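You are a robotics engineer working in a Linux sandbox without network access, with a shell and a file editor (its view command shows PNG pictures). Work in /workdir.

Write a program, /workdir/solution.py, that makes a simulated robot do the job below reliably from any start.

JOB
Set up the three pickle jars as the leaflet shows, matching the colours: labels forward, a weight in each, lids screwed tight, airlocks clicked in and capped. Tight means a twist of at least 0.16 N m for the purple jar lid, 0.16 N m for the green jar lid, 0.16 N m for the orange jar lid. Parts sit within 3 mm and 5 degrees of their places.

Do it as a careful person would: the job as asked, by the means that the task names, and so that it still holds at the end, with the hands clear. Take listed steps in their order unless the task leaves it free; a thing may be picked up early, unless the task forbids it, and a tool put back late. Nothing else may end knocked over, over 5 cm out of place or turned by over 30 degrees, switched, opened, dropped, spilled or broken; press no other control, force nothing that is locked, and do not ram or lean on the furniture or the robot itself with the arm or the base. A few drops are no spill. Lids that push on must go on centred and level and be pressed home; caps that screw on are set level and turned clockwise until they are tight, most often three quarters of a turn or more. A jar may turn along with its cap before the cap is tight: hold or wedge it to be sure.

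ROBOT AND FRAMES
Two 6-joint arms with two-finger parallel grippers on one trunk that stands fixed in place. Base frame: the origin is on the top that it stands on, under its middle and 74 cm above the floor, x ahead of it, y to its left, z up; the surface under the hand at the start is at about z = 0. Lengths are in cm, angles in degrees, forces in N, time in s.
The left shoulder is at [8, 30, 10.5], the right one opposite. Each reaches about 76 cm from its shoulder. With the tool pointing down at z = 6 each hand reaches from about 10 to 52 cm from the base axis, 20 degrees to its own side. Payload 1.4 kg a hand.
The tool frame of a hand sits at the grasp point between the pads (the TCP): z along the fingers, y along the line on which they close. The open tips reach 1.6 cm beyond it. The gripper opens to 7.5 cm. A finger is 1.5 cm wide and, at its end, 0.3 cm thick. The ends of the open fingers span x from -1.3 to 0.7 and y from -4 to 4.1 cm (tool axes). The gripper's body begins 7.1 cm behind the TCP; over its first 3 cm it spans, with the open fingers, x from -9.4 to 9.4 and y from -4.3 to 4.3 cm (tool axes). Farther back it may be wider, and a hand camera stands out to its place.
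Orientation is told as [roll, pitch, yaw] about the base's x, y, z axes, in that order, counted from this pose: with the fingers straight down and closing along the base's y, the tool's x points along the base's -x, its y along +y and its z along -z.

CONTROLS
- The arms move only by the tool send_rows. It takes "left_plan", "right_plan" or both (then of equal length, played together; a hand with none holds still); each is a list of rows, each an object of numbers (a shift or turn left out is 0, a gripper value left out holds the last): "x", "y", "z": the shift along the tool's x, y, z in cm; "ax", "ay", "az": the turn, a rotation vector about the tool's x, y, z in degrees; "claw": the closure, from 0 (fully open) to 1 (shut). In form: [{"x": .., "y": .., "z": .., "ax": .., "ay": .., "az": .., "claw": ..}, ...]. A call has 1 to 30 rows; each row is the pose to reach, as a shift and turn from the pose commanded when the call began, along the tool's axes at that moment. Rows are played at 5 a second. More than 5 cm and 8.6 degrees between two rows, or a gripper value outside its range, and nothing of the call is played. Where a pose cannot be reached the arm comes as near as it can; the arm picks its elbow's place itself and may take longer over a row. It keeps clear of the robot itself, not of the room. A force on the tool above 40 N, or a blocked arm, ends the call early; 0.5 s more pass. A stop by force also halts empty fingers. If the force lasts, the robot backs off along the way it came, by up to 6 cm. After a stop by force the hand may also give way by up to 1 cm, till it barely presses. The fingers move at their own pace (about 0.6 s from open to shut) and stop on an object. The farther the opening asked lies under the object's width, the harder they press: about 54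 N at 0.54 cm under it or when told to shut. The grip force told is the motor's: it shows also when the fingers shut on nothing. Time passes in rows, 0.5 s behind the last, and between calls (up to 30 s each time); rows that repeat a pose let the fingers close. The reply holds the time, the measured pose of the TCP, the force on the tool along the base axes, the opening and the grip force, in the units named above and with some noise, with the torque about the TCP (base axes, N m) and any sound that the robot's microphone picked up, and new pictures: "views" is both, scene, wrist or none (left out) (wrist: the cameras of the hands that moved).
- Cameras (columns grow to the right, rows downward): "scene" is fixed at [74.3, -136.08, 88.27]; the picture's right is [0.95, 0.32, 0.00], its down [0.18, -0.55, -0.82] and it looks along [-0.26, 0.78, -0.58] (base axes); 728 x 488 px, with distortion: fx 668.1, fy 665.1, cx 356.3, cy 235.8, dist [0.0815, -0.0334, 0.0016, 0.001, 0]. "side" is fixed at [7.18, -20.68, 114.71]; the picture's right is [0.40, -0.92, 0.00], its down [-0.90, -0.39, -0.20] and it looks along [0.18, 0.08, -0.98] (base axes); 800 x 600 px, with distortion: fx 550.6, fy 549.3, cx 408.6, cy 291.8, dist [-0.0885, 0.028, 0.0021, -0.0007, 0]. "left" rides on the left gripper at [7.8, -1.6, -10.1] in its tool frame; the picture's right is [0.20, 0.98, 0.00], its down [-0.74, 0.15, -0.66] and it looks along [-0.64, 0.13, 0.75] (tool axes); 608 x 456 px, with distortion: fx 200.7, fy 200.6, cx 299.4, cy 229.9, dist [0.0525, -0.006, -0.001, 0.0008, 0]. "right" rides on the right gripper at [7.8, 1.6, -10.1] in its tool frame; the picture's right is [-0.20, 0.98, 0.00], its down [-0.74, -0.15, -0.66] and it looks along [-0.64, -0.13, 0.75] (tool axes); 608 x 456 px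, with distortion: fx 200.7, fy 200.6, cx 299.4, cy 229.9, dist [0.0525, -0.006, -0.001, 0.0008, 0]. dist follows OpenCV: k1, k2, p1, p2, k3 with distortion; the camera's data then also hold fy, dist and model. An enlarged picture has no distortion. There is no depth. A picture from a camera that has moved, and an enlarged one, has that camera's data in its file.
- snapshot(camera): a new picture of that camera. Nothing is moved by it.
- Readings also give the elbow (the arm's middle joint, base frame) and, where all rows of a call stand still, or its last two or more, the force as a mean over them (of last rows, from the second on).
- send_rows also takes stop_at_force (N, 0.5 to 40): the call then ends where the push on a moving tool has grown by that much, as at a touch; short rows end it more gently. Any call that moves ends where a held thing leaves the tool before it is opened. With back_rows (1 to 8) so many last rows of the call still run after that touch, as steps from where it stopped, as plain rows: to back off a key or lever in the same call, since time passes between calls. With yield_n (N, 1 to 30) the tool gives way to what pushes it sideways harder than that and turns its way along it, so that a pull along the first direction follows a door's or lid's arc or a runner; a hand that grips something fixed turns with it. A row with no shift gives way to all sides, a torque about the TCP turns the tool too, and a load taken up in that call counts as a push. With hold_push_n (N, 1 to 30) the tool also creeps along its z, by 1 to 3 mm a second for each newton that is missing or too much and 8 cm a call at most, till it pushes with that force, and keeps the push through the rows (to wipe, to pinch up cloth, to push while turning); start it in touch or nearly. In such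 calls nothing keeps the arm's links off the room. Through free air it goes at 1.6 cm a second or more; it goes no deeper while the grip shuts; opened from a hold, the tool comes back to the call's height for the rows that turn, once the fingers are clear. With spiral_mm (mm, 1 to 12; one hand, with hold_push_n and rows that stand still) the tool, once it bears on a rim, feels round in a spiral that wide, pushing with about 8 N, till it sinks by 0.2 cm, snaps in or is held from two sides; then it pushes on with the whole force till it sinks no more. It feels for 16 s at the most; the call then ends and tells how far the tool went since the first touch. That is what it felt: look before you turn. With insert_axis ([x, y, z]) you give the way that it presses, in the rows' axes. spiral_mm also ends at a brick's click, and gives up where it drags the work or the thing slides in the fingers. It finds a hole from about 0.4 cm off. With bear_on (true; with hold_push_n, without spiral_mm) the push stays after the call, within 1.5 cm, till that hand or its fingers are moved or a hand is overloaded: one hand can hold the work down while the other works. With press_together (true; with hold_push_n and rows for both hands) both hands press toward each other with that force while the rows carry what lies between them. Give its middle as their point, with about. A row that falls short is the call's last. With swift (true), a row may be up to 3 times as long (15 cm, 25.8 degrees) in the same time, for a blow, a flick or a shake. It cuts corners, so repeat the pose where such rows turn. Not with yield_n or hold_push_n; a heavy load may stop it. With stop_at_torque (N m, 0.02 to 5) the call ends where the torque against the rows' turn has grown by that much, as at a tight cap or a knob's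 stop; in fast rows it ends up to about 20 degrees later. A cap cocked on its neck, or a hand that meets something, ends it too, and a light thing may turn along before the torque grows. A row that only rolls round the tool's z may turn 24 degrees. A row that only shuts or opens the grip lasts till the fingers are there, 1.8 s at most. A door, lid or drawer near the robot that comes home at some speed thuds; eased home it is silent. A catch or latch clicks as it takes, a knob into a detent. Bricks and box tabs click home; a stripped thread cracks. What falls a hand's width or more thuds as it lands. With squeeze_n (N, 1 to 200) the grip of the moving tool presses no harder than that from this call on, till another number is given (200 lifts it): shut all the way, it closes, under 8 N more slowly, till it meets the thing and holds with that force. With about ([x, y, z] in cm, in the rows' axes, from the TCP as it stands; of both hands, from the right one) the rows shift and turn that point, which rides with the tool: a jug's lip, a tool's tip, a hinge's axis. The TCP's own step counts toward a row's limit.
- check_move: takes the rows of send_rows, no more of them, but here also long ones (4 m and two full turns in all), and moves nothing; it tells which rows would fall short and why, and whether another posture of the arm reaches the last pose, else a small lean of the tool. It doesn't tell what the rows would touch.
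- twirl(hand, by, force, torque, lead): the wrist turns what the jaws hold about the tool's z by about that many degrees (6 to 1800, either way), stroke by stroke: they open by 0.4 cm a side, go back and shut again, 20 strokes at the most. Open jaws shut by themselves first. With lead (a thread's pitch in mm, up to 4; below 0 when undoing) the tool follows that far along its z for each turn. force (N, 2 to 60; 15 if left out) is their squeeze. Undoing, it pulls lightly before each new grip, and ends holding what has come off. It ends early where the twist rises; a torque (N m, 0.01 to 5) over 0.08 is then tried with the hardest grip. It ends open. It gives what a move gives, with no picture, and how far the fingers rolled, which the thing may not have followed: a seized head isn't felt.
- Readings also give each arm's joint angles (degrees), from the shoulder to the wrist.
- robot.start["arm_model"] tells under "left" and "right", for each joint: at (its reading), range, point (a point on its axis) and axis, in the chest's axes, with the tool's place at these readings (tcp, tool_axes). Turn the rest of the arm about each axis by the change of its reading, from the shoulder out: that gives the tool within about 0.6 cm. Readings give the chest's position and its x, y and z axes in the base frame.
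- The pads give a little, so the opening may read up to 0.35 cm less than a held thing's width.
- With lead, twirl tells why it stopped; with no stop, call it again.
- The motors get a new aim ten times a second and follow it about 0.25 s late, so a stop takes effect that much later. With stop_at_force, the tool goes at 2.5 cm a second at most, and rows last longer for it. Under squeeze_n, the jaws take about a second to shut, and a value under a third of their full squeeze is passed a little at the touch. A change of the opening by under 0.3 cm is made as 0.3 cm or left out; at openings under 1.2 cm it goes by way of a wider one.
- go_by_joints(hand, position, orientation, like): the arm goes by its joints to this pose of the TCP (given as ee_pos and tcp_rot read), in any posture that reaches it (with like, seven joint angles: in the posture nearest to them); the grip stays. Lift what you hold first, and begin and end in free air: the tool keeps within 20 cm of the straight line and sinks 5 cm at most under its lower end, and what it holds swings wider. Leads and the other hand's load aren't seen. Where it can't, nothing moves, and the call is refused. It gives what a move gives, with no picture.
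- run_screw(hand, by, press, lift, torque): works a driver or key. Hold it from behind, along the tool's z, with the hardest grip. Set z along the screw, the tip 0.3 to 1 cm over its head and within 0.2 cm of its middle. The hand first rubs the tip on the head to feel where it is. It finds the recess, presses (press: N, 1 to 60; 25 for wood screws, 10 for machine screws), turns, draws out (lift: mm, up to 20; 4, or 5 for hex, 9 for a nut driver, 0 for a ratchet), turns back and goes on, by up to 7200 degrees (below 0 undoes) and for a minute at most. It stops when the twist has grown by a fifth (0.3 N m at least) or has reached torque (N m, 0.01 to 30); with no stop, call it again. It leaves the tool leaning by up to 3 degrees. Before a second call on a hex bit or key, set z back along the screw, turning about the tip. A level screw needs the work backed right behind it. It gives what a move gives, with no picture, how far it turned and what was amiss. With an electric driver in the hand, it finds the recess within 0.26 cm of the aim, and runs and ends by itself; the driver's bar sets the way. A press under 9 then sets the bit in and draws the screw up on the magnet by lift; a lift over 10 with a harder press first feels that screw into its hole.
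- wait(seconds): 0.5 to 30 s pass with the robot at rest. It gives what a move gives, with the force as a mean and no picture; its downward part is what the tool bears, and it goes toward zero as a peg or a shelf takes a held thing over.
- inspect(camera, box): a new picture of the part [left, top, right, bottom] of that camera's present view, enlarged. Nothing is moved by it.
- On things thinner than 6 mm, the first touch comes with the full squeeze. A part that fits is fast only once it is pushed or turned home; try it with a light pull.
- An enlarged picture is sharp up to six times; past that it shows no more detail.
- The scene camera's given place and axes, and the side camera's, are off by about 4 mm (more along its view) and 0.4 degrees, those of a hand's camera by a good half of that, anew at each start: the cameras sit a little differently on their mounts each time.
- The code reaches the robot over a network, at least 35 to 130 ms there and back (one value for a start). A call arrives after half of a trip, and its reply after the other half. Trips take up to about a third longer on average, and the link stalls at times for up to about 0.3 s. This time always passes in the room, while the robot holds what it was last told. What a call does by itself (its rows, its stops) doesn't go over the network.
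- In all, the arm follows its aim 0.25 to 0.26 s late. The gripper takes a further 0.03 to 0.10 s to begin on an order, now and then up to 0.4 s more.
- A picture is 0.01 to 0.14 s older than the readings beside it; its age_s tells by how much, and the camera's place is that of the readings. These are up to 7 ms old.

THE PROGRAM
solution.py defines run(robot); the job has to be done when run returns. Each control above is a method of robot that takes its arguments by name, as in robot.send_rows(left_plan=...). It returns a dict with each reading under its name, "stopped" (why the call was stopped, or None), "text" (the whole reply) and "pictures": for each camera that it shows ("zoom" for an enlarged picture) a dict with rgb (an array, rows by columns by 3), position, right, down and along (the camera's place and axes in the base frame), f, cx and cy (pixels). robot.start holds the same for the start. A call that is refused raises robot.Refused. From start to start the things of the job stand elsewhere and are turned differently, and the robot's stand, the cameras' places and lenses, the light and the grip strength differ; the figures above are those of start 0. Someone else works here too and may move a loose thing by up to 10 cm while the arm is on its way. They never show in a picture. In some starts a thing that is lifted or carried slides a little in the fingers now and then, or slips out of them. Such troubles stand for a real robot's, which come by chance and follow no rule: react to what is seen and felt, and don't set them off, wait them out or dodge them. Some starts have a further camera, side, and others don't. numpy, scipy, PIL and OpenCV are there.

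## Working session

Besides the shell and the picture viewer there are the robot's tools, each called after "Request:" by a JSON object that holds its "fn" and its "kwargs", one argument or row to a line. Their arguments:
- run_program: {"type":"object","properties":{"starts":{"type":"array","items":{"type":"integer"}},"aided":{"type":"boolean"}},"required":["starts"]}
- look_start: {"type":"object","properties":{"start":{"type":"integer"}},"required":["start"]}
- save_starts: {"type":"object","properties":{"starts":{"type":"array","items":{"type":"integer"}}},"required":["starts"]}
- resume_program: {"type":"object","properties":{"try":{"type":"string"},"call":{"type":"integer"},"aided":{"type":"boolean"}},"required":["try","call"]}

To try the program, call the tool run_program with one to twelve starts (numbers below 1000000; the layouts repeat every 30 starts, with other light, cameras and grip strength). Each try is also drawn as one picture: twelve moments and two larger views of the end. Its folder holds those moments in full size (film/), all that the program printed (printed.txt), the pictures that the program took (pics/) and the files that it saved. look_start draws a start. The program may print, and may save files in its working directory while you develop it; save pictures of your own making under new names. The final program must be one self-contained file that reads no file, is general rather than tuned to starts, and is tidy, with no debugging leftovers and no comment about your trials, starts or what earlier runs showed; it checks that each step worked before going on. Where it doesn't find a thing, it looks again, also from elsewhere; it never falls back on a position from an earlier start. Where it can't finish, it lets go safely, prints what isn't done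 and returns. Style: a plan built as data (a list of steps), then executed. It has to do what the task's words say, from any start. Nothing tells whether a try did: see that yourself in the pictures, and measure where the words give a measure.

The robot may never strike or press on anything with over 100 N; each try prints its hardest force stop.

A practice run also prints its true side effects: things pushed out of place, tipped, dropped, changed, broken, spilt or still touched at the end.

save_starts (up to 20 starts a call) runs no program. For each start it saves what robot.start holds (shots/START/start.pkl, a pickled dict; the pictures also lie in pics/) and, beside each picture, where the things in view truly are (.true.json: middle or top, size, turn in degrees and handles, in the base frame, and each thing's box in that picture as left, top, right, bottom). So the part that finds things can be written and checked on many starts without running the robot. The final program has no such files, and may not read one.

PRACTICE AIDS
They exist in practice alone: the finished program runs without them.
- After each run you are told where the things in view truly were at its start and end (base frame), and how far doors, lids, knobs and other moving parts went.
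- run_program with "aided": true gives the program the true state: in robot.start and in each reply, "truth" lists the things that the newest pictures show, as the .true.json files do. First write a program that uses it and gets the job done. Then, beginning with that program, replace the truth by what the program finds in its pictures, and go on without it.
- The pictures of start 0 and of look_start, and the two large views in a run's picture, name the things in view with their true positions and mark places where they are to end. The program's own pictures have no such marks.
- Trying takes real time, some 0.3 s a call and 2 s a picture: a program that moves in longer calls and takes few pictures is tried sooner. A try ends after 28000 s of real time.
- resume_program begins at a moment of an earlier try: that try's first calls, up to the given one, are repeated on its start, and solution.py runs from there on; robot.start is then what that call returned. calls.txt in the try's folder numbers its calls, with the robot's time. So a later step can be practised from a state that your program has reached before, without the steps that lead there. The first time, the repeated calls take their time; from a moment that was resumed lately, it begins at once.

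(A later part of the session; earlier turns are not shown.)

```bash
cd /workdir && cat src/f_arm.py src/g_planning.py
```

```text
# ---------------------------------------------------------------- driving an arm

GENTLE = 9.0  # the force at which a careful move stops


def rows_to(start, aims):
    return [dict(zip(('x', 'y', 'z', 'ax', 'ay', 'az'), map(float, row))) for row in between(start, np.array(aims))]


def read_pose(reply, hand):
    pose = frame(reply[f'{hand}_ee_pos'])
    pose[:3, :3] = Rotation.from_euler('xyz', reply[f'{hand}_tcp_rot'], degrees=True).as_matrix()
    return pose @ FINGERS_DOWN


def white_balance(rgb):
    """Channel gains that make the picture's pale parts neutral."""
    pixels = rgb[::3, ::3].reshape(-1, 3) + 1.0
    pixels = pixels[(pixels.max(1) > 60) & (pixels.max(1) < 235)]
    gains = np.ones(3)
    for spread in (0.3, 0.15, 0.08):
        even = pixels * gains
        pale = even[np.ptp(even, axis=1) < spread * even.max(1)]
        if len(pale) > 100:
            gains /= np.median(pale / pale.mean(1, keepdims=True), 0)
    return gains


def zoom_box(view, points, margin=8):
    """The part of a picture, with the picture's proportions, that holds these points."""
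    pixels = np.clip(view.pixel(points), 0, view.size)
    share = np.clip(((np.ptp(pixels, axis=0) + 2 * margin) / view.size).max(), 0.17, 1)
    corner = np.clip((pixels.min(0) + pixels.max(0) - share * view.size) / 2, 0, (1 - share) * view.size)
    return [int(value) for value in (*corner, *(corner + share * view.size))]


class FixedCamera:
    def __init__(self, robot, name):
        self.robot, self.name = robot, name
        self.picture = robot.start['pictures'][name]
        self.balance = white_balance(self.picture['rgb'])
        self.pose = camera_pose(self.picture)

    def look(self, points=None):
        """A view; if points are given, enlarged to their part of the picture."""
        if points is None:
            picture = self.robot.snapshot(camera=self.name)['pictures'][self.name]
        else:
            box = zoom_box(View(self.picture, self.pose, self.balance), points)
            picture = self.robot.inspect(camera=self.name, box=box)['pictures']['zoom']
        return View(picture, self.pose, self.balance)


class Arm:
    """One arm. Its methods take and give true tool poses; its reading is what the motors tell."""

    def __init__(self, robot, hand, calibration):
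        self.robot, self.hand, self.calibration = robot, hand, calibration
        self.take(robot.start)
        self.picture = robot.start['pictures'][hand]
        self.balance = white_balance(self.picture['rgb'])
        calibration.mounts[hand] = np.linalg.inv(self.reading) @ camera_pose(self.picture)
        self.held = None
        self.hold = self.first_hold = None  # the held thing's pose in the tool frame: now, and when it was gripped
        self.calibrated = False
        self.snaps = 0  # how many have been heard
        self.shunned = []  # tool poses from which something has gone wrong

    def take(self, reply):
        self.reading = read_pose(reply, self.hand)
        self.opening = reply[f'{self.hand}_grip_width']
        self.force = np.array(reply[f'{self.hand}_contact_force'])
        self.gripping = reply[f'{self.hand}_finger_force'] > 3

    @property
    def tool(self):
        return self.calibration.tool(self.hand, self.reading)

    @property
    def joints(self):
        return backward(self.hand, self.reading)

    @property
    def load(self):
        """The pose of the held thing."""
        return self.tool @ self.hold

    def pushing(self, force):
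        """Options that keep a push straight down through a call."""
        return {'hold_push_n': force, 'insert_axis': (-self.reading[2, :3]).tolist()}

    def send(self, rows, **options):
        """Play rows. Returns why they were stopped, or None."""
        reply = self.robot.send_rows(**{f'{self.hand}_plan': rows}, **options)
        self.take(reply)
        self.snaps += 'snap' in reply['text'].partition('heard:')[2].partition('\n')[0]
        return reply['stopped'] or ('a pose is out of reach' if 'out of reach' in reply['text'] else None)

    def follow(self, tools, **options):
        """Go through these poses. Returns why the arm stopped short, or None."""
        joints = self.calibration.joints(self.hand, tools, ELBOW_BEND + 8)
        aims = forward(self.hand, np.clip(joints, 1.5 - JOINT_HIGH, JOINT_HIGH - 1.5))
        stopped = None
        while len(aims) and not stopped:
            aims = np.concatenate([line(*pair, 4, 8) for pair in zip([self.reading, *aims], aims)])
            stopped = self.send(rows_to(self.reading, aims[:30]), **options)
            aims = aims[30:]
        return stopped

    def move(self, tool, step=1.0, **options):
        return self.follow(line(self.tool, tool, step), **options)

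    def settle(self, tool, tolerance):
        """Go gently to a pose close by, and correct until the readings agree with it."""
        stops = 0
        for _ in range(7):
            way, off = between(self.tool, tool), place(tool) - place(self.tool)
            if stops == 3 or norm(off[:2]) < tolerance and abs(off[2]) < max(tolerance, 0.15) and norm(way[3:]) < 1:
                break
            share = max(0.5, 1 - 0.12 / max(norm(off), 0.01))
            stops += bool(self.move(self.tool @ frame(share * way[:3], way[3:]), 0.5, stop_at_force=GENTLE))
            self.check_load()
        if norm(place(tool) - place(self.tool)) > tolerance + 0.3:
            raise Trouble(f'the {self.hand} hand is held back')

    def press(self, force):
        self.send([{}] * 6, **self.pushing(force))

    def bear_down(self, most):
        """Press straight down, ever harder, until there is a snap or the force is most; then ease off."""
        start, joints, snaps = self.reading, self.joints, self.snaps
        aim = start
        for force in np.arange(4, 1.8 * most, 2.5):
            aim, before = strained(self.hand, joints, -force * Z), aim
            if self.send(rows_to(before, [aim] * 3)):
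                return
            if self.snaps > snaps or self.force[2] > most:
                break
        self.send(rows_to(aim, line(aim, start, 0.3, 1.0)[-30:]))

    def withdraw(self, way):
        """Move off by a shift, also after a push that has left the arm strained."""
        goal = moved(self.tool, way)
        if not self.move(goal) and norm(place(self.tool) - place(goal)) > 0.4:
            self.move(goal)

    def set_opening(self, width):
        if abs(self.opening - width) > 0.15:
            self.send([{'claw': float(np.clip(1 - width / FULLY_OPEN, 0, 1))}] * 2)

    def grip(self, thing, squeeze, width=None):
        """Shut the fingers, and check that they stop at the thing's width."""
        self.send([{'claw': 1.0}] * 5, squeeze_n=squeeze)
        if abs(self.opening + 0.1 - (width or thing.shape.grip_width)) > 0.4:
            raise Trouble(f'the fingers did not close on the {thing}')

    @property
    def has_lost_load(self):
        return self.held is not None and self.opening < 0.6 * self.held.shape.grip_width

    def check_load(self):
        if self.has_lost_load:
            raise Trouble(f'the {self.held} has slipped out of the fingers')

    def look(self, points=None):
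        """A view from the hand's camera; if points are given, enlarged to their part of the picture."""
        if points is None:
            picture = self.robot.snapshot(camera=self.hand)['pictures'][self.hand]
        else:
            whole = View(self.picture, self.calibration.camera(self.hand, self.reading), self.balance)
            picture = self.robot.inspect(camera=self.hand, box=zoom_box(whole, points))['pictures']['zoom']
        self.reading = camera_pose(picture) @ np.linalg.inv(self.calibration.mounts[self.hand])
        return View(picture, self.calibration.camera(self.hand, self.reading), self.balance)

    def screens(self):
        """Convex point sets that make up the arm."""
        upper, fore, wrist, _ = links(self.hand, backward(self.hand, self.tool))
        hand = (*finger_points(self.opening), grid((-9.8, 0.5), (-4.4, 4.4), (-7.2, -9.3)), rings((3, -9), (3, -19)) - 4.4 * X)
        return [apply(self.tool, points) for points in hand] + [
            apply(wrist, grid((-9, 3), (-3, 3), (-2, 10))), apply(fore, rings((3.5, -3), (3.5, FOREARM + 3))),
            apply(upper, rings((4, -3), (4, UPPER_ARM + 3))), BASES[self.hand] + rings((5, -10.5), (5, 3))]


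# ---------------------------------------------------------------- planning

AZIMUTHS = np.arange(0, 360, 10.0)
REGRASP_COST = 3.0
RISE = {'jar': 7.0, 'weight': 4.5, 'lid': 4.0, 'airlock': 4.5, 'cap': 4.0, 'stand': 4.0}
PLAY = {'jar': 1.9, 'weight': 2.0, 'lid': 1.7, 'airlock': 1.55, 'cap': 1.65, 'stand': 1.8}  # between open fingers
# The z at which the fingers take a part that has fallen over: from the side of its top, and of its foot.
UPSET_GRIP_Z = {'jar': (4.2, 4.2), 'weight': (0.45, 0.45), 'lid': (1.1, 0.6), 'cap': (1.1, 0.3)}
# Where a finger hooks a thing to drag it: how far behind its middle, how high, and how far the tip goes beyond.
HOOKS = {'weight': (0.7, 2.45, 1.0), 'lid': (0.97, 2.4, 1.0), 'airlock': (0.5, 2.9, 1.8), 'cap': (1.88, 1.6, 1.0)}


def grasps(thing):
    """The tool poses that can hold a thing, in the thing's frame, and how little each is liked."""
    if thing.upset:
        tilts, rolls = grid(np.r_[23:162:4], (0, 180)).T
        pads = frame(np.outer(np.where(tilts < 90, *UPSET_GRIP_Z[thing.kind]), Z)) @ facing(180, tilts, rolls)
        return pads @ frame(-Z), np.zeros(len(pads))
    if thing.kind == 'airlock':
        azimuths, tilts, rolls = grid((180,), np.r_[19:162:7], (0, 180)).T
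    else:
        sides = {'jar': (0, 90, 180, 270), 'stand': (0, 180)}.get(thing.kind, (0,))
        azimuths, tilts, rolls = grid(sides, np.r_[{'jar': 10, 'weight': 5}.get(thing.kind, -20):46:5, 48, 51], (0,)).T
    liking = 0.025 * np.abs(tilts - {'jar': 20, 'weight': 22, 'airlock': 70}.get(thing.kind, 15))
    pads = frame(thing.shape.grip_z * Z) @ facing(azimuths, tilts, rolls)
    if thing.kind == 'airlock':
        azimuths, rolls = grid(np.r_[135:226:15], (-90, 90)).T
        pads = np.concatenate([pads, frame(thing.shape.middle * Z) @ facing(azimuths, 90, rolls)])
        liking = np.r_[liking, 5 + 0.025 * np.abs(azimuths - 180)]
    return pads @ frame(-Z), liking


def width_for(thing, grasp):
    """A thing's width between the pads. These may also hold an airlock from end to end, and a weight by its disc."""
    endwise, by_disc = np.abs(grasp[..., 2, 1]) > 0.7, (thing.kind == 'weight') & (place(grasp @ frame(Z))[..., 2] < 1)
    return np.select([endwise, by_disc], [2 * thing.shape.middle, 3.8], thing.shape.grip_width)


def opening_for(thing, grasp):
    return np.minimum(width_for(thing, grasp) + PLAY[thing.kind], FULLY_OPEN)


def blindness(thing):
    """The extra cost of each grasp for fitting a part: in the hand, a jar is measured by its label."""
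    return 12 * (grasps(thing)[0][:, 1, 0] > -0.3) * (thing.kind == 'jar')


def likenesses(thing, pose):
    """The pose and those that look the same."""
    if thing.kind in ('jar', 'stand'):
        return pose[None]
    if not 45 < lean(pose) < 135:
        return pose @ spin(Z, AZIMUTHS)
    return pose @ spin(Z, bearing(pose[2, :2]) + np.arange(-24, 25, 6))


def resting(thing, spots, yaws, tilt=None):
    """The poses, by spot and yaw, of a thing that leans so (by default: about as now) with its middle over the spots."""
    if tilt is None:
        tilt = min(thing.shape.tilts, key=lambda tilt: abs(tilt - lean(thing.pose)))
    return frame(np.pad(spots, ((0, 0), (0, 1)))[:, None], np.outer(yaws, Z)) @ stance(thing.kind, tilt)


def as_balls(points):
    return np.concatenate([points, np.zeros(points.shape[:-1] + (1,))], -1)


def room_round(thing, poses, solids):
    return clearance(as_balls(apply(poses, thing.points(np.eye(4)))), solids)


def hardship(arm, tools, opening, solids, least=0.35, easy=2.0):
    """How awkward each tool pose is: 0 with room all round, infinite out of reach or nearer than least to anything."""
    stack = tools.reshape(-1, 4, 4)
    if not len(stack):
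        return np.zeros(0)
    joints = arm.calibration.joints(arm.hand, stack)
    room = np.minimum(joints - JOINT_LOW, JOINT_HIGH - joints).min(-1)
    cost = np.where(room > min(14 * least, 5), 1.5 * ramp(room, 15, 0) + np.abs(joints[:, 4:]) @ [0.005, 0.003], np.inf)
    for shunned in arm.shunned:
        cost += 2 * (norm(place(stack) - place(shunned)) < 8) * ramp(norm(stack[:, :3, :3] - shunned[:3, :3]).max(1), 0.5, 0)
    able = np.flatnonzero(np.isfinite(cost))
    for some in np.array_split(able, 1 + len(able) // 400) if len(able) else ():
        gap = least_gap(arm, stack[some], joints[some], opening, solids, None, easy)
        cost[some] += np.where(gap < least, np.inf, 4 * ramp(gap, easy, 0) ** 2)
    return cost.reshape(tools.shape[:-2])


def least_gap(arm, tools, joints, opening, solids, load, enough):
    """The gap that arm, hand and load leave. The fingertips may come closer to the table than the rest."""
    own = hand_balls(arm.hand, opening)
    hand = carried(tools, own if load is None else np.vstack([own, as_balls(load)]))
    balls = np.concatenate([hand, arm_balls(arm.hand, joints)], 1)
    over_table = balls[..., 2] - balls[..., 3]
    over_table[:, np.flatnonzero(own[:, 2] > 0)] *= 3
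    from_upper_arm = apply(np.linalg.inv(links(arm.hand, joints)[0]), hand[..., :3])
    from_upper_arm[..., 2] -= np.clip(from_upper_arm[..., 2], 0, UPPER_ARM)
    return np.min([clearance(balls, solids, enough), over_table.min(1),
                   (norm(from_upper_arm) - hand[..., 3] - 4.5).min(1)], 0)


def grasp_costs(arm, thing, poses, solids):
    """How awkward it is to come down on a thing at each of these poses with each grasp."""
    holds, liking = grasps(thing)
    tools = poses[:, None] @ holds
    cost = np.zeros(tools.shape[:2]) + liking + (0 if arm.calibrated else 1.5)
    openings = opening_for(thing, holds)
    for share, opening in itertools.product((0, 1, 0.5), np.unique(openings)):
        able = np.isfinite(cost) & (openings == opening)
        raised = moved(tools[able], share * RISE[thing.kind] * Z)
        cost[able] += hardship(arm, raised, opening, solids) * (1 if share == 0 else 0.3)
    return cost


def placing_costs(arm, thing, poses, solids):
    """The same for bringing the thing there, which takes room for the thing itself."""
    room = room_round(thing, poses, solids)
    return grasp_costs(arm, thing, poses, solids) + np.where(room < 0.3, np.inf, 3 * ramp(room, 3.5, 0))[:, None]


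def taking_cost(thing, solids):
    return min(grasp_costs(arm, thing, likenesses(thing, thing.pose), solids[arm]).min() for arm in solids)


def onward_costs(thing, rests, parking, ending):
    """For each resting pose, the cost of going on from it or from one that looks the same."""
    onward = np.min([(parking[arm] + ending[arm].min(0)).min(1) for arm in parking], 0).reshape(rests.shape[:2])
    if thing.kind in ROUND and abs(thing.pose[2, 2]) > 0.9:
        onward[:] = onward.min(1, keepdims=True)
    return onward.ravel()


@dataclass
class Move:
    """Taking a thing up at one pose and bringing it to another."""
    arm: Arm
    start: np.ndarray
    grasp: np.ndarray
    end: np.ndarray
    cost: float  # of this move and of those that have to follow
    final: bool

    @property
    def tools(self):
        return np.array([self.start, self.end]) @ self.grasp


def cheapest_move(thing, goals, extras, rests, solids):
    """The first move of the easiest way to one of the goals, by way of up to two resting poses; or None.

    There are extra costs by goal and grasp, and each arm has its own solids.
    """
    holds, _ = grasps(thing)
    starts = likenesses(thing, thing.pose)
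    taking = {arm: grasp_costs(arm, thing, starts, solids[arm]) for arm in solids}
    if not any(np.isfinite(costs).any() for costs in taking.values()):
        return None

    def best(ends, costs, final):
        totals = {arm: taking[arm].min(0) + costs[arm].min(0) for arm in solids}
        arm = min(solids, key=lambda arm: totals[arm].min())
        hold = totals[arm].argmin()
        return Move(arm, starts[taking[arm][:, hold].argmin()], holds[hold], ends[costs[arm][:, hold].argmin()],
                    totals[arm][hold], final)

    ending = {arm: placing_costs(arm, thing, goals, solids[arm]) + extras for arm in solids}
    move = best(goals, ending, True)
    least = sum(min(costs.min() for costs in both.values()) for both in (taking, ending))
    if move.cost > least + REGRASP_COST and len(rests):
        parking = {arm: placing_costs(arm, thing, rests.reshape(-1, 4, 4), solids[arm]) for arm in solids}
        for _ in range(2):
            onward = onward_costs(thing, rests, parking, ending) + REGRASP_COST
            ending = {arm: parking[arm] + onward[:, None] for arm in solids}
            move = min(move, best(rests.reshape(-1, 4, 4), ending, False), key=lambda move: move.cost)
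    return move if np.isfinite(move.cost) else None


@dataclass
class Drag:
    """Pulling a thing along the table with the back of a shut finger."""
    arm: Arm
    hook: np.ndarray  # the tool's pose, counted from the spot under the thing's middle
    pull: np.ndarray  # the finger's way in one stroke
    gain: np.ndarray  # the thing's way in one stroke
    tools: np.ndarray  # on the thing, raised over it, and along the stroke
    cost: float


def hooks(thing, heading):
    """Tool poses that hook a thing's far edge or bear on its top, counted from the spot under its middle.

    With them come their costs, and the finger's and the thing's way in one stroke.
    """
    behind, height, beyond = HOOKS[thing.kind]
    out = spin(Z, heading)[:3, 0]
    contact, pull, gain = behind * out, -4 * out, -3.3 * out
    if thing.kind == 'airlock':
        axis = unit(thing.pose[:3, 2] * [1, 1, 0])
        if abs(axis @ out) > 0.85:
            contact, beyond = axis * (3.35 if axis @ out > 0 else -1.05), 1.0
        else:
            contact, pull, gain = contact + axis, -3 * out, -1.7 * unit(out - axis * (axis @ out))
    tilts, rolls, hooked = grid((50, 56, 62, 66, 70, 73), (-90, 90), (1, 0)).T
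    offsets = np.outer(np.sign(rolls) * (0.3 + 0.115 * beyond * hooked), Y) + np.outer(beyond * hooked - 1.6, Z)
    tools = frame(np.outer(hooked, contact) + height * Z) @ facing(heading, tilts, rolls) @ frame(offsets)
    return tools, 0.03 * tilts + 8 * (1 - hooked), pull, gain


def cheapest_drag(thing, solids):
    """The first stroke of the easiest drag toward a place where the thing can be taken up; or None."""
    if thing.kind not in HOOKS or thing.upset or np.isfinite(taking_cost(thing, solids)):
        return None
    drags, spot = [], thing.middle * [1, 1, 0]
    for arm, turn in itertools.product(solids, range(-60, 61, 10)):
        way = spot - BASES[arm.hand]
        choices, costs, pull, gain = hooks(thing, bearing(way) + turn)
        tools = moved(choices[:, None], spot + 0.4 * Z + np.outer((0, 0, 0.5, 1), pull))
        tools[:, 1] = turned(tools[:, 1], np.degrees(3.1) * np.cross(way, Z) / norm(way) ** 2, BASES[arm.hand])
        raised = [solid.at(frame(0.8 * Z)) for solid in solids[arm]]
        costs += hardship(arm, tools, 0, raised, least=0.2) @ [1, 0.3, 0.15, 0.15]
        if np.isfinite(costs.min()):
            poses = moved(thing.pose, np.outer(np.arange(1, 9), gain))
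            free = np.minimum.accumulate(room_round(thing, poses, solids[arm])) > 0.3
            taking = [grasp_costs(arm, thing, likenesses(thing, pose), solids[arm]).min() for pose in poses[free]]
            nearer = norm(way) - norm(way + gain)
            onward = np.min(taking + np.arange(len(taking)), initial=30 - 3 * nearer if free[0] and nearer > 0.5 else np.inf)
            drags.append(Drag(arm, choices[costs.argmin()], pull, gain, tools[costs.argmin()], costs.min() + onward))
    return min((drag for drag in drags if np.isfinite(drag.cost)), key=lambda drag: drag.cost, default=None)


def within_limits(arm, tools):
    """The poses, or those near them that the arm can take."""
    joints = np.clip(arm.calibration.joints(arm.hand, tools, JOINT_LOW[2] + 3), JOINT_LOW + 3, JOINT_HIGH - 3)
    return arm.calibration.tool(arm.hand, forward(arm.hand, joints))


def sweep(arm, start, end, parts):
    """Poses between two, swinging round the arm's base and about the vertical, so that a load stays upright."""
    ends = moved(np.array([start, end]), -BASES[arm.hand])
    headings = bearing(place(ends))
    ends = spin(-Z, headings) @ ends
    twists = wrapped(bearing(ends[:, :3, 1]) - 90)
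    first, last = spin(-Z, twists) @ frame(-place(ends)) @ ends
    share = np.c_[1 - parts, parts]
    tools = frame(share @ place(ends), np.outer(share @ twists, Z)) @ first @ frame(turn=np.outer(parts, between(first, last)[3:]))
    return moved(spin(Z, share @ headings) @ tools, BASES[arm.hand])


def leg(arm, start, end):
    """Poses from one to another: in a sweep if there is a load and the joints allow, else straight by the joints."""
    first, last = backward(arm.hand, start), backward(arm.hand, end)
    count = math.ceil(max(np.abs(last - first).max() / 5, norm(place(end) - place(start)) / 2, 1))
    for _ in range(2):
        parts = np.linspace(0, 1, count + 1)
        tools = forward(arm.hand, np.linspace(first, last, count + 1))
        if arm.held:
            swept = sweep(arm, start, end, parts)
            joints = arm.calibration.joints(arm.hand, swept[1:-1])
            if ((joints > JOINT_LOW + 2) & (joints < JOINT_HIGH - 2)).all() and (np.abs(np.diff(joints, axis=0)) < 20).all():
                tools = swept
        steps = between(tools[:-1], tools[1:])
        count = math.ceil(count * max(norm(steps[:, :3]).max() / 2.8, norm(steps[:, 3:]).max() / 7, 1))
    return tools[1:]


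def route(arm, goal, solids, random):
    """The best of several ways from where the tool is to a goal, or None."""
    start = arm.tool
    load = arm.held.points(arm.hold) if arm.held else None

    def gaps(tools):
        return least_gap(arm, tools, backward(arm.hand, tools), arm.opening, solids, load, 3.0)

    def rate(*stops):
        """By how much a way through these poses comes too near to anything, its cost, and its poses."""
        tools = np.concatenate([leg(arm, *pair) for pair in zip(stops, stops[1:])])
        gap = gaps(tools)
        if gap.min() < min(0.8, end_gaps.min() - 0.2) or (gap < 0).sum() > 2:
            return np.inf, np.inf, tools
        cost = 0.03 * len(tools) + 0.5 * (ramp(gap, 3, 0) ** 2).sum()
        if arm.held:
            leaning = lean(tools @ arm.hold).max() - lean(ends @ arm.hold).max()
            cost += 0.1 * place(tools)[:, 2].max() + 0.05 * leaning
            if arm.held.kind == 'jar' and leaning > 12:
                return np.inf, np.inf, tools
        wanted = np.minimum(1.5, (end_gaps + 0.25 * norm(place(tools)[:, None] - place(ends))).min(1) - 0.15)
        return np.maximum(wanted - gap, 0).sum(), cost, tools

    def above(tool, z):
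        return within_limits(arm, moved(tool, max(0, z - place(tool)[2]) * Z))

    def beside(tool):
        tilted = tool @ spin(Y, 0 if arm.held and arm.held.kind == 'jar' else random.normal(0, 8))
        return within_limits(arm, moved(swung(tilted, random.normal(0, 15)), random.normal(3 * Z, random.uniform(2, 8))))

    ends = np.array([start, goal])
    end_gaps, height = gaps(ends), place(ends)[:, 2].max()
    ways = [rate(start, goal)] + [rate(start, above(start, height + more), above(goal, height + more), goal)
                                  for more in (0.5, 3, 6, 10, 15, 22)]
    trees = [[[start]], [[goal]]]  # the clear ways that have been found from either end
    for count in range(600):
        if min(way[0] for way in ways) <= 0.01 * count:
            break
        own, others = trees[count % 2], trees[1 - count % 2]
        path = own[random.integers(len(own))]
        path = path + [beside(path[-1])]
        if rate(*path[-2:])[0] < 0.1 + 0.005 * count:
            own.append(path)
            stops = path + others[random.integers(len(others))][::-1]
            ways.append(rate(*(stops[::-1] if count % 2 else stops)))
    _, cost, tools = min(ways, key=lambda way: 10 * way[0] + way[1])
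    return tools if np.isfinite(cost) else None
```

```bash
cd /workdir && cat src/h_bench.py src/i_finder.py
```

```text
# ---------------------------------------------------------------- the work top: what is where, and getting about

PARKING = 20
# The quality of a fit from which a thing counts as seen where it is expected.
SEEN = {'jar': 0.33, 'weight': 0.5, 'lid': 0.42, 'airlock': 0.3, 'cap': 0.45, 'rack': 0.45, 'stand': 0.55, 'leaflet': 0.6}


def parked(hand, outward):
    """The tool's pose with the arm drawn in and turned so far away from the other."""
    return forward(hand, np.array([outward if hand == 'left' else -outward, -20, 100, 75, 0, 0.0]))


def fence_round(points, margin):
    """Walls at a margin round points of the table."""
    corners = cv2.convexHull(np.float32(points[:, :2]))
    corners = np.pad(cv2.approxPolyDP(corners, 3, True)[:, 0], ((0, 0), (0, 1)))
    return [block(200, 20, 0, 100).at(frame(corner, bearing(onward - corner) * Z) @ frame(-(20 + margin) * Y))
            for corner, onward in zip(corners, np.roll(corners, -1, 0))]


class Bench:
    def __init__(self, robot):
        self.robot = robot
        self.calibration = Calibration({})
        self.arms = {hand: Arm(robot, hand, self.calibration) for hand in BASES}
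        self.things = []
        self.walls = []
        self.unseen = []  # solids that stand in for things not found yet
        self.random = np.random.default_rng(0)

    def find(self, kind, colour=None):
        return [thing for thing in self.things if thing.kind == kind and colour in (None, thing.colour)]

    def besides(self, *things):
        return [other for other in self.things if other not in things]

    def other(self, arm):
        return next(other for other in self.arms.values() if other is not arm)

    def arm_for(self, point):
        """The arm that best takes a look at a point."""
        return min(self.arms.values(), key=lambda arm: norm(point - BASES[arm.hand]) + 25 * (not arm.calibrated))

    def fence_in(self):
        """The room's walls are not measured: the arms stay over the part of the table in use, and before the leaflet's back."""
        middles = np.array([thing.middle for thing in self.things])
        rack, (leaflet,) = self.calibration.rack(), self.find('leaflet')
        rack = rack @ spin(Z, 180 * (to_local(rack, leaflet.middle)[1] < 0))
        known, depth = [middles], to_local(rack, middles)[:, 1].max() + 11
        for hand, base in BASES.items():
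            tools = np.array([read_pose(self.robot.start, hand), parked(hand, PARKING)])
            known += [base + rings((9, 0)), *(place(tool) + rings((5, 0)) for tool in tools)]
            balls = np.vstack([*arm_balls(hand, backward(hand, tools)), *carried(tools, hand_balls(hand, FULLY_OPEN))])
            depth = max(depth, (to_local(rack, balls[:, :3])[:, 1] + balls[:, 3]).max() + 0.5)
        self.walls = [*fence_round(np.vstack(known), 13), block(200, 20, 0, 100).at(rack @ frame((depth + 20) * Y))]

    def solids(self, arm, things=None):
        """All that an arm has to keep clear of: as it is now, or among the given things with the other arm parked."""
        other = self.other(arm)
        tool = other.tool if things is None else parked(other.hand, PARKING)
        balls = np.vstack([arm_balls(other.hand, backward(other.hand, tool)), carried(tool, np.array([(-1, 0, -8, 11.0)]))])
        return (ROBOT_SOLIDS + self.walls + self.unseen + [drum(radius, -radius, radius).at(frame(middle)) for *middle, radius in balls]
                + solids_of(self.besides(arm.held) if things is None else things))

    def travel(self, arm, goal):
        way = route(arm, goal, self.solids(arm), self.random)
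        if way is None:
            arm.shunned.append(goal)
            raise Trouble(f'the {arm.hand} arm has no clear way')
        stopped = arm.follow(way)
        arm.check_load()
        for tolerance in (0.3, 1.0):
            if not stopped and tolerance < norm(place(arm.tool) - place(goal)) < 3:
                stopped = arm.move(goal)
        if stopped or norm(place(arm.tool) - place(goal)) > 1.5:
            arm.shunned.append(goal)
            raise Trouble(f'the {arm.hand} arm did not get there: {stopped}')

    def rise(self, arm):
        """Lift the tool over all that stands near it."""
        near = [thing.points() for thing in self.besides(arm.held) if thing.kind in PARTS and norm(thing.middle - place(arm.tool)) < 15]
        height = max([9.6] + [points[:, 2].max() for points in near]) + 3 + 5 * (arm.held is not None) - place(arm.tool)[2]
        if height > 0:
            arm.follow(within_limits(arm, line(arm.tool, moved(arm.tool, height * Z))))

    def park(self, arm, outward=PARKING):
        if norm(place(arm.tool) - place(parked(arm.hand, outward))) > 3:
            self.travel(arm, parked(arm.hand, outward))

    def engage(self, arm):
        """Get an arm ready for work: the other one out of the way, and its own errors known."""
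        self.park(self.other(arm))
        if not arm.calibrated:
            self.calibrate(arm)

    def viewpoint(self, arm, point, distance, azimuth, tilt):
        """A tool pose with a clear view of a point, about so far ahead of the fingers and pointing about so."""
        heading = bearing(point - BASES[arm.hand])
        azimuths, tilts, distances = grid(heading + np.arange(-120, 121, 15), np.arange(-10, 71, 10),
                                          distance * np.array([1, 0.7, 1.4, 2])).T
        tools = frame(point) @ facing(azimuths, tilts) @ frame(-distances[:, None] * Z)
        solids = self.solids(arm)
        least = 1.5 if arm.calibrated else 3.5
        cost = hardship(arm, tools, arm.opening, solids, least=least, easy=least + 1.5)
        cost += np.abs(wrapped(azimuths - azimuth)) / 25 + np.abs(tilts - tilt) / 15 + 2 * np.abs(np.log(distances / distance))
        able = np.flatnonzero(np.isfinite(cost))
        if not len(able):
            raise Trouble(f'the {arm.hand} arm cannot get a view of it')
        eyes = place(tools[able] @ self.calibration.mounts[arm.hand])
        rays = point + np.linspace(0.05, 1, 20)[:, None] * (eyes[:, None] - point)
        others = [solid for solid in solids if solid.distance(point) > 1.0]
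        cost[able] += 5 * ramp(clearance(np.pad(rays, ((0, 0), (0, 0), (0, 1))), others), 2, 0)
        return tools[cost.argmin()]

    def face(self, arm, point, distance, azimuth=None, tilt=30):
        """Bring an arm's camera to a view of a point, by default from the side of the arm's base."""
        azimuth = bearing(point - BASES[arm.hand]) if azimuth is None else azimuth
        self.travel(arm, self.viewpoint(arm, point, distance, azimuth, tilt))

    def screens(self, thing):
        """All that may hide a thing."""
        screens = [rings((4.5, 0), (4.5, 6))] + [screen for arm in self.arms.values() for screen in arm.screens()]
        for arm in self.arms.values():
            if arm.held:
                arm.held.pose = arm.load
        for other in self.besides(thing):
            below = thing.pocket and other.pocket == thing.pocket and other.shape.seat < thing.shape.seat
            if not below and (other.kind not in ('rack', 'stand') or thing.kind == 'stand'):
                points = other.points()
                if other.kind == 'leaflet':
                    points = points[points[:, 2] > 4]
                screens.append(np.maximum(points, [-np.inf, -np.inf, RACK_TOP]) if other.pocket else points)
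        return screens

    def view(self, eye, thing, points=None):
        """A view of a thing from an arm or a fixed camera; if points are given, enlarged to their part of the picture."""
        view = eye.look(points)
        view.screens = self.screens(thing)
        return view

    def sight_rack(self, arm):
        """The rack's pose as the arm has to aim at it from here, or None; each sighting improves the calibration."""
        rack, = self.find('rack')
        view = self.view(arm, rack)
        local = self.calibration.learn(arm.hand, arm.reading, view, rack)
        rack.pose = self.calibration.rack()
        return local

    def calibrate(self, arm):
        """Look at the rack with the wrist in many postures."""
        rack, = self.find('rack')
        sightings = 0
        for along, distance, azimuth, tilt in ((0, 20, 0, 35), (0, 16, -60, 25), (-6, 12, -90, 45), (6, 12, -20, 55),
                                               (-5, 12, 0, 10), (6, 12, 50, 45), (0, 16, 90, 25), (0, 14, 20, 20)):
            point = place(rack.pose @ frame([along, 0, 2]))
            self.face(arm, point, distance, bearing(point - BASES[arm.hand]) + azimuth, tilt)
            sightings += self.sight_rack(arm) is not None
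        if sightings < 4:
            raise Trouble(f'the {arm.hand} hand camera does not make out the rack')
        arm.calibrated = True

    def measure(self, eye, thing, doubt=1.0):
        """Measure a thing that lies within a few times doubt of where it was. Returns its pose as it is seen, or None."""
        middle, points = thing.middle, thing.points()
        view = self.view(eye, thing, points + 1.5 * doubt * np.sign(points - middle))
        turns = doubt * np.linspace(-36, 36, 7) if thing.shape.period > 1 or lean(thing.pose) > 30 else np.zeros(1)
        poses = spread(turned(thing.pose, np.outer(turns, Z), middle), grid(*2 * [doubt * np.linspace(-2.5, 2.5, 15)], (0,)))
        found = best_of([fit_resting(view, thing, thing.pose, doubt), locate(view, thing, poses, 3, 0.8 * doubt)])
        if found.quality < SEEN[thing.kind] or found.in_sight < 0.25:
            return None
        if thing.kind == 'jar':
            note_labels(view, thing, found)
        if not thing.pocket:
            thing.pose = found.pose
            thing.pose = moved(found.pose, (middle - thing.middle) * Z)
        return found.pose

    def measure_held(self, arm):
        """Measure how the held part sits in the fingers. True if it is seen there."""
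        arm.check_load()
        thing = arm.held
        thing.pose = arm.load
        if thing.kind not in PARTS:
            return False
        view = arm.look(thing.points() + np.sign(thing.points() - thing.middle))
        view.screens = arm.screens()[:4]
        found = fit_held(view, thing, arm.tool, arm.hold, arm.first_hold)
        if found.quality < SEEN[thing.kind]:
            return False
        hold = np.linalg.inv(arm.tool) @ found.pose
        if thing.kind == 'jar':
            note_labels(view, thing, found)
            if max(found.by_piece[-4:]) < 0.5 and (found.quality < 0.55 or slide(arm.hold, hold)[0] < 0.8):
                return False
        thing.pose, arm.hold = found.pose, hold
        return True




# ---------------------------------------------------------------- finding the things

# A weight may pass for a cap, but no cap for a weight; so the weight is tried first.
WANTED = [(kind, colour) for kind in ('lid', 'airlock', 'jar') for colour in COLOURS] + 3 * [('weight', None), ('cap', None)]
# The pieces that tell a part from others of its colour, and how well one of them and the whole have to fit.
TELLING = {'jar': ([0], 0.33), 'weight': ([1], 0.42), 'lid': ([2, 3], 0.45), 'airlock': ([2], 0.42), 'cap': ([1, 2], 0.48)}


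def table_spots(step):
    """Spots of the table's plane about as far out as the arms reach."""
    spots = grid(np.arange(-4, 95, step), np.arange(-115, 115, step), (0,))
    return spots[np.min([norm(spots - base) for base in BASES.values()], 0) < 88]


def spots_round(middle, reach, step):
    return middle * [1, 1, 0] + grid(*2 * [np.arange(-reach, reach + 0.01, step)], (0,))


class Finder(Bench):
    def __init__(self, robot):
        super().__init__(robot)
        self.cameras = [FixedCamera(robot, name) for name in ('side', 'scene') if name in robot.start['pictures']]
        self.pockets = {}  # each colour's x along the rack
        self.homes = []  # the stand as it was first seen, if it has been
        self.lost = []  # things as they were last thought to be, before they were dropped or found to be gone

    def missing(self):
        return list(collections.Counter(WANTED) - collections.Counter((thing.kind, thing.colour) for thing in self.things))

    def seat(self, kind, colour):
        return self.calibration.rack() @ frame([self.pockets[colour], 0, SHAPES[kind].seat])

    def fitted(self, kind, colour):
        return next((thing for thing in self.find(kind) if thing.pocket == colour), None)

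    def on_table(self, kind, spots, tilts=None):
        """The poses in which a thing may lie at those of the spots that are free."""
        taken = ROBOT_SOLIDS + solids_of(self.things)
        return spread(stances(kind, tilts), spots[clearance(as_balls(spots[:, None] + Z), taken, 2.0) > 0.8])

    def places(self, kind):
        """The poses among which a thing is sought."""
        spots, rack = table_spots({'rack': 2, 'leaflet': 3, 'stand': 1.5}.get(kind, 0.8)), place(self.calibration.rack())
        if kind == 'rack':
            return spread(stances(kind), spots[(spots[:, 0] > 10) & (norm(spots) < 80)])
        poses = self.on_table(kind, spots[norm(spots - rack) < 70])
        if kind == 'leaflet':
            return poses[(norm(place(poses) - rack) > 20) & ((unit(place(poses) - rack) * poses[:, :3, 1]).sum(1) > 0.75)]
        return poses

    def seek_large(self, kind, eyes):
        """Find the rack, the leaflet or the stand. True if it is known now."""
        if self.find(kind):
            return True
        thing = Thing(kind, None, np.eye(4))
        fits = [locate(self.view(eye, thing), thing, self.places(kind), 8, 5 if kind == 'leaflet' else 3) for eye in eyes]
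        found = best_of(found for found in fits if found and found.quality > SEEN[kind] + 0.1 and found.in_sight > 0.45)
        if not found:
            return False
        thing.pose = found.pose
        self.things.append(thing)
        if kind == 'rack':
            self.calibration.state[-3:] = *place(thing.pose)[:2], bearing(thing.pose[:3, 0])
        elif kind == 'stand':
            self.homes = self.homes or [Thing(kind, None, thing.pose)]
            thing.pose = swung(thing.pose, 180 * (thing.pose[:3, 0] @ self.homes[0].pose[:3, 0] < 0))
        return True

    def identify(self, eye, colour, spot):
        """Enlarge a spot. Returns the part of this colour (None: white) that it shows most likely, and the merit of that."""
        view = self.view(eye, Thing('cap', None, frame(spot)), spot + grid((-4.5, 4.5), (-4.5, 4.5), (0, 9 if colour else 2)))
        choices = [(None, -1)]
        for kind in dict.fromkeys(kind for kind, wanted in WANTED if wanted == colour):
            may_be_upset = any(old.kind == kind for old in self.lost)
            for tilt in SHAPES[kind].tilts[:None if may_be_upset else 1]:
                thing = Thing(kind, colour, frame(spot))
                found = self.locate_near(view, thing, spot, tilt)
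                if found and found.in_sight > 0.45:
                    thing.pose = moved(found.pose, max(0, -thing.points(found.pose)[:, 2].min()) * Z)
                    if kind == 'jar':
                        note_labels(view, thing, found)
                    choices.append((thing, self.merit(thing, found)))
            if max(merit for _, merit in choices) > 0.05:
                break
        return max(choices, key=lambda choice: choice[1])

    def merit(self, thing, found):
        """How convincing a fit of a part is: above 0 if it will do."""
        pieces, least = TELLING[thing.kind]
        merit = (found.quality + np.take(found.by_piece, pieces).max()) / 2 - least - 0.04 * thing.upset
        let_downs = sum(old.kind == thing.kind and norm(old.middle - thing.middle) < 2 and old.upset == thing.upset for old in self.lost)
        return min(merit, merit * ramp(found.in_sight, 0.4, 0.75)) - 0.06 * let_downs

    def pocket_spots(self):
        """The middles of the pockets that are thought to be empty."""
        spots = apply(self.calibration.rack(), np.outer(POCKETS, X))
        return [spot for spot in spots if all(norm((thing.middle - spot)[:2]) > 2.5 for thing in self.things if thing.kind in PARTS)]

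    def locate_near(self, view, thing, spot, tilt):
        """The best fit of a part that rests near a spot, on the table or in the pocket there; or None."""
        count = 3 if thing.kind in ROUND and tilt % 180 == 0 else 6
        pocket = next((pocket for pocket in self.pocket_spots() if norm(pocket - spot) < 2.5), None)
        if pocket is None:
            return locate(view, thing, self.on_table(thing.kind, spots_round(spot, 4, 0.4), [tilt]), count, 1.0)
        poses = stances(thing.kind, (0, 25, 50, 180) if thing.kind == 'airlock' else [tilt])
        poses = spread(poses, spots_round(pocket, 0.5 if thing.kind == 'jar' else 2.5, 0.5) + POCKET_FLOOR * Z)
        on_tip = frame(spots_round(pocket, 1.3, 1.3) + POCKET_FLOOR * Z) if thing.kind == 'airlock' else ()
        return best_of([locate(view, thing, poses, count, 1.0), *(fit_resting(view, thing, pose, 0.6) for pose in on_tip)])

    def candidates(self, eye):
        """Give the parts, with their merits, that this eye sees where one of the missing ones may be."""
        tried = []
        for kind, colour in self.missing():
            if (kind, colour) not in self.missing():
                continue
            sought = Thing(kind, colour, np.eye(4))
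            view = self.view(eye, sought)
            if colour is None:
                view.screens += [thing.points() for thing in self.find('rack') + self.find('stand')]
            poses = likely_poses(view, sought, self.places(kind), 3 if colour else 8, 5)
            pockets = [spot for spot in self.pocket_spots() if view.shows(view.pixel(spot)) and eye in self.cameras]
            for spot in [place(pose @ frame(sought.shape.middle * Z)) * [1, 1, 0] for pose in poses] + pockets:
                if (kind, colour) in self.missing() and not any(old == colour and norm(at - spot) < 2.5 for old, at in tried):
                    tried.append((colour, spot))
                    yield self.identify(eye, colour, spot)

    def is_new(self, thing):
        """Whether a part is one of the missing ones, and at a free place."""
        others = solids_of(self.besides(*self.find('rack')))
        return (thing.kind, thing.colour) in self.missing() and clearance(as_balls(thing.middle), others) > 0.5

    def seek_parts(self, eyes, checked):
        """Find those of the missing parts that these eyes see; go closer to doubtful ones, and note the spots checked."""
        doubtful = []
        for eye in eyes:
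            for thing, merit in self.candidates(eye):
                if merit > 0.12 and self.is_new(thing):
                    self.things.append(thing)
                elif merit > -0.1:
                    doubtful.append((thing, merit))
        for thing, merit in sorted(doubtful, key=lambda choice: -choice[1]):
            spot = thing.middle * [1, 1, 0]
            looks = sum(norm(spot - old) < 2.5 for old in checked)
            if self.is_new(thing) and looks < (3 if merit > -0.03 else 1):
                checked.append(spot)
                self.allow_for_missing()
                with contextlib.suppress(Trouble):
                    arm = self.arm_for(spot)
                    self.engage(arm)
                    self.face(arm, thing.middle, 14, bearing(spot - BASES[arm.hand]) + (0, 70, -70)[looks], 15)
                    thing, merit = self.identify(arm, thing.colour, spot)
                if merit > 0 and self.is_new(thing):
                    self.things.append(thing)

    def allow_for_missing(self):
        """Keep the arms above the parts that may be anywhere."""
        height = max(({'jar': 9.6, 'airlock': 7.6}.get(kind, 2.5) for kind, _ in self.missing()), default=0)
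        self.unseen = [block(200, 200, 0, height)] if height else []

    def eyes(self):
        return self.cameras + [arm for arm in self.arms.values() if arm.calibrated]

    def poses_to_search_from(self):
        """Move the arms to one pose after another, and give the eyes that have a new view each time."""
        yield self.eyes()
        for hand, outward in itertools.product(('right', 'left'), (-15, -45, PARKING)):
            with contextlib.suppress(Trouble):
                self.rise(self.arms[hand])
                self.park(self.arms[hand], outward)
                yield self.eyes()
        for arm in (self.arms['right'], self.arms['left']):
            for distance, heading in itertools.product((45, 22, 65), range(-60, 91, 30)):
                spot = BASES[arm.hand] * [1, 1, 0] + distance * spin(Z, heading if arm.hand == 'right' else -heading)[:3, 0]
                if clearance(as_balls(spot + Z), self.walls + solids_of(self.find('leaflet'))) > 3:
                    with contextlib.suppress(Trouble):
                        self.engage(arm)
                        self.face(arm, spot, 22, tilt=10)
                        yield [arm]

    def search(self):
        """Look from ever new places until no part is missing."""
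        checked = []
        for eyes in self.poses_to_search_from():
            self.seek_large('stand', eyes)
            self.seek_parts(eyes, checked)
            self.allow_for_missing()
            if not self.missing():
                return self.fence_in()
        self.unseen = []
        raise NotFound('not found: ' + ', '.join(str(Thing(*wanted, None)) for wanted in self.missing()))

    def forget(self, thing):
        self.things.remove(thing)
        self.lost.append(thing)

    def lose(self, thing):
        self.forget(thing)
        raise Trouble(f'the {thing} is no longer where it was')

    def review(self, *exempt):
        """Check with the fixed cameras that the loose things are where they were."""
        unchecked = [thing for thing in self.besides(*exempt) if thing.loose]
        for camera in self.cameras:
            view = camera.look() if unchecked else None
            for thing in unchecked[:]:
                view.screens = self.screens(thing)
                if view.shows(view.pixel(thing.points())).all() and view.hides(thing.points()).mean() < 0.1:
                    poses = spread(thing.pose[None], spots_round(0 * Z, 0.8, 0.4))
                    if contrasts(view, likeness(view, thing), thing.kind, poses).max() > 0.2:
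                        unchecked.remove(thing)
                    elif all(self.measure(eye, thing) is None for eye in self.cameras):
                        self.lose(thing)

    def read_label(self, jar):
        """Turn a jar's frame so that its label is in front."""
        def sure():
            return np.ptp(np.sort(jar.labels)[-2:]) > 0.6

        for camera in self.cameras:
            if not sure():
                self.measure(camera, jar, 0.5)
        arm = self.arm_for(jar.middle)
        azimuths = bearing(jar.pose[:3, 1]) + 90 * np.arange(4)
        for face in np.argsort(np.abs(wrapped(azimuths - bearing(jar.middle - BASES[arm.hand])))):
            if not sure() and jar.labels[face] > -0.7:
                with contextlib.suppress(Trouble):
                    self.engage(arm)
                    self.face(arm, jar.middle, 10, azimuths[face], 25)
                    self.measure(arm, jar)
        face = np.argmax(jar.labels)
        jar.pose, jar.labels = jar.pose @ FACES[face], np.roll(jar.labels, -face)

    def align(self, camera):
        """Correct a fixed camera's pose, so that it sees the rack where the arm does."""
        rack, = self.find('rack')
        view = self.view(camera, rack, rack.points() + 3 * np.sign(rack.points() - rack.middle))
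        leeway = freedom(rack.pose, place(camera.pose), camera.pose[:3, :3], [0.6, 0.6, 0.7], [0.4] * 3)
        found = fit(view, rack, rack.pose, leeway, search_reaches(3 * view.focal[0] / view.depth(rack.middle)))
        if found.quality > SEEN['rack'] and found.in_sight > 0.3:
            camera.pose = rack.pose @ np.linalg.inv(found.pose) @ camera.pose

    def read_rack(self):
        """Turn the rack's frame so that its labels are in front, and tell the pockets by their colours."""
        rack, = self.find('rack')
        leaflet, = self.find('leaflet')
        labels = np.zeros((2, 3, 3))
        likelier = 180 * ((leaflet.middle - rack.middle) @ rack.pose[:3, 1] < 0)
        for along, side in itertools.product((0, -8, 8), (likelier, likelier + 180)):
            with contextlib.suppress(Trouble):
                arm = self.arm_for(place(rack.pose @ spin(Z, side) @ frame(-40 * Y)))
                self.engage(arm)
                self.face(arm, place(rack.pose @ spin(Z, side) @ frame([along, -4.5, 1])), 12, bearing(rack.pose[:3, 1]) + side)
                seen = self.sight_rack(arm)
                labels += rack_labels(self.view(arm, rack), rack.pose if seen is None else seen)
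            (best, face, order), (second, *_), *_ = sorted(
                ((labels[face, range(3), order].sum(), face, order)
                 for face in range(2) for order in itertools.permutations(range(3))), reverse=True)
            if best > second + 0.2:
                self.calibration.state[-1] += 180 * face
                rack.pose = self.calibration.rack()
                self.pockets = {COLOURS[colour]: x for colour, x in zip(order, POCKETS)}
                return
        raise Trouble("the rack's labels cannot be made out")

    def survey(self):
        """Find the rack and the leaflet, and learn the errors of the right arm and the fixed cameras."""
        self.things, self.unseen = [], [block(200, 200, 0, 9.6)]
        for outward in (None, PARKING, -15, -45):
            for arm in self.arms.values() if outward else ():
                with contextlib.suppress(Trouble):
                    self.park(arm, outward)
            if self.seek_large('rack', self.cameras) and any(
                    self.seek_large('leaflet', eyes) for eyes in (self.cameras, self.arms.values())):
                break
        else:
            raise Trouble('the rack and the leaflet are not both in sight')
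        self.fence_in()
        self.park(self.arms['left'])
        self.calibrate(self.arms['right'])
        self.park(self.arms['right'])
        for camera in self.cameras:
            self.align(camera)
```

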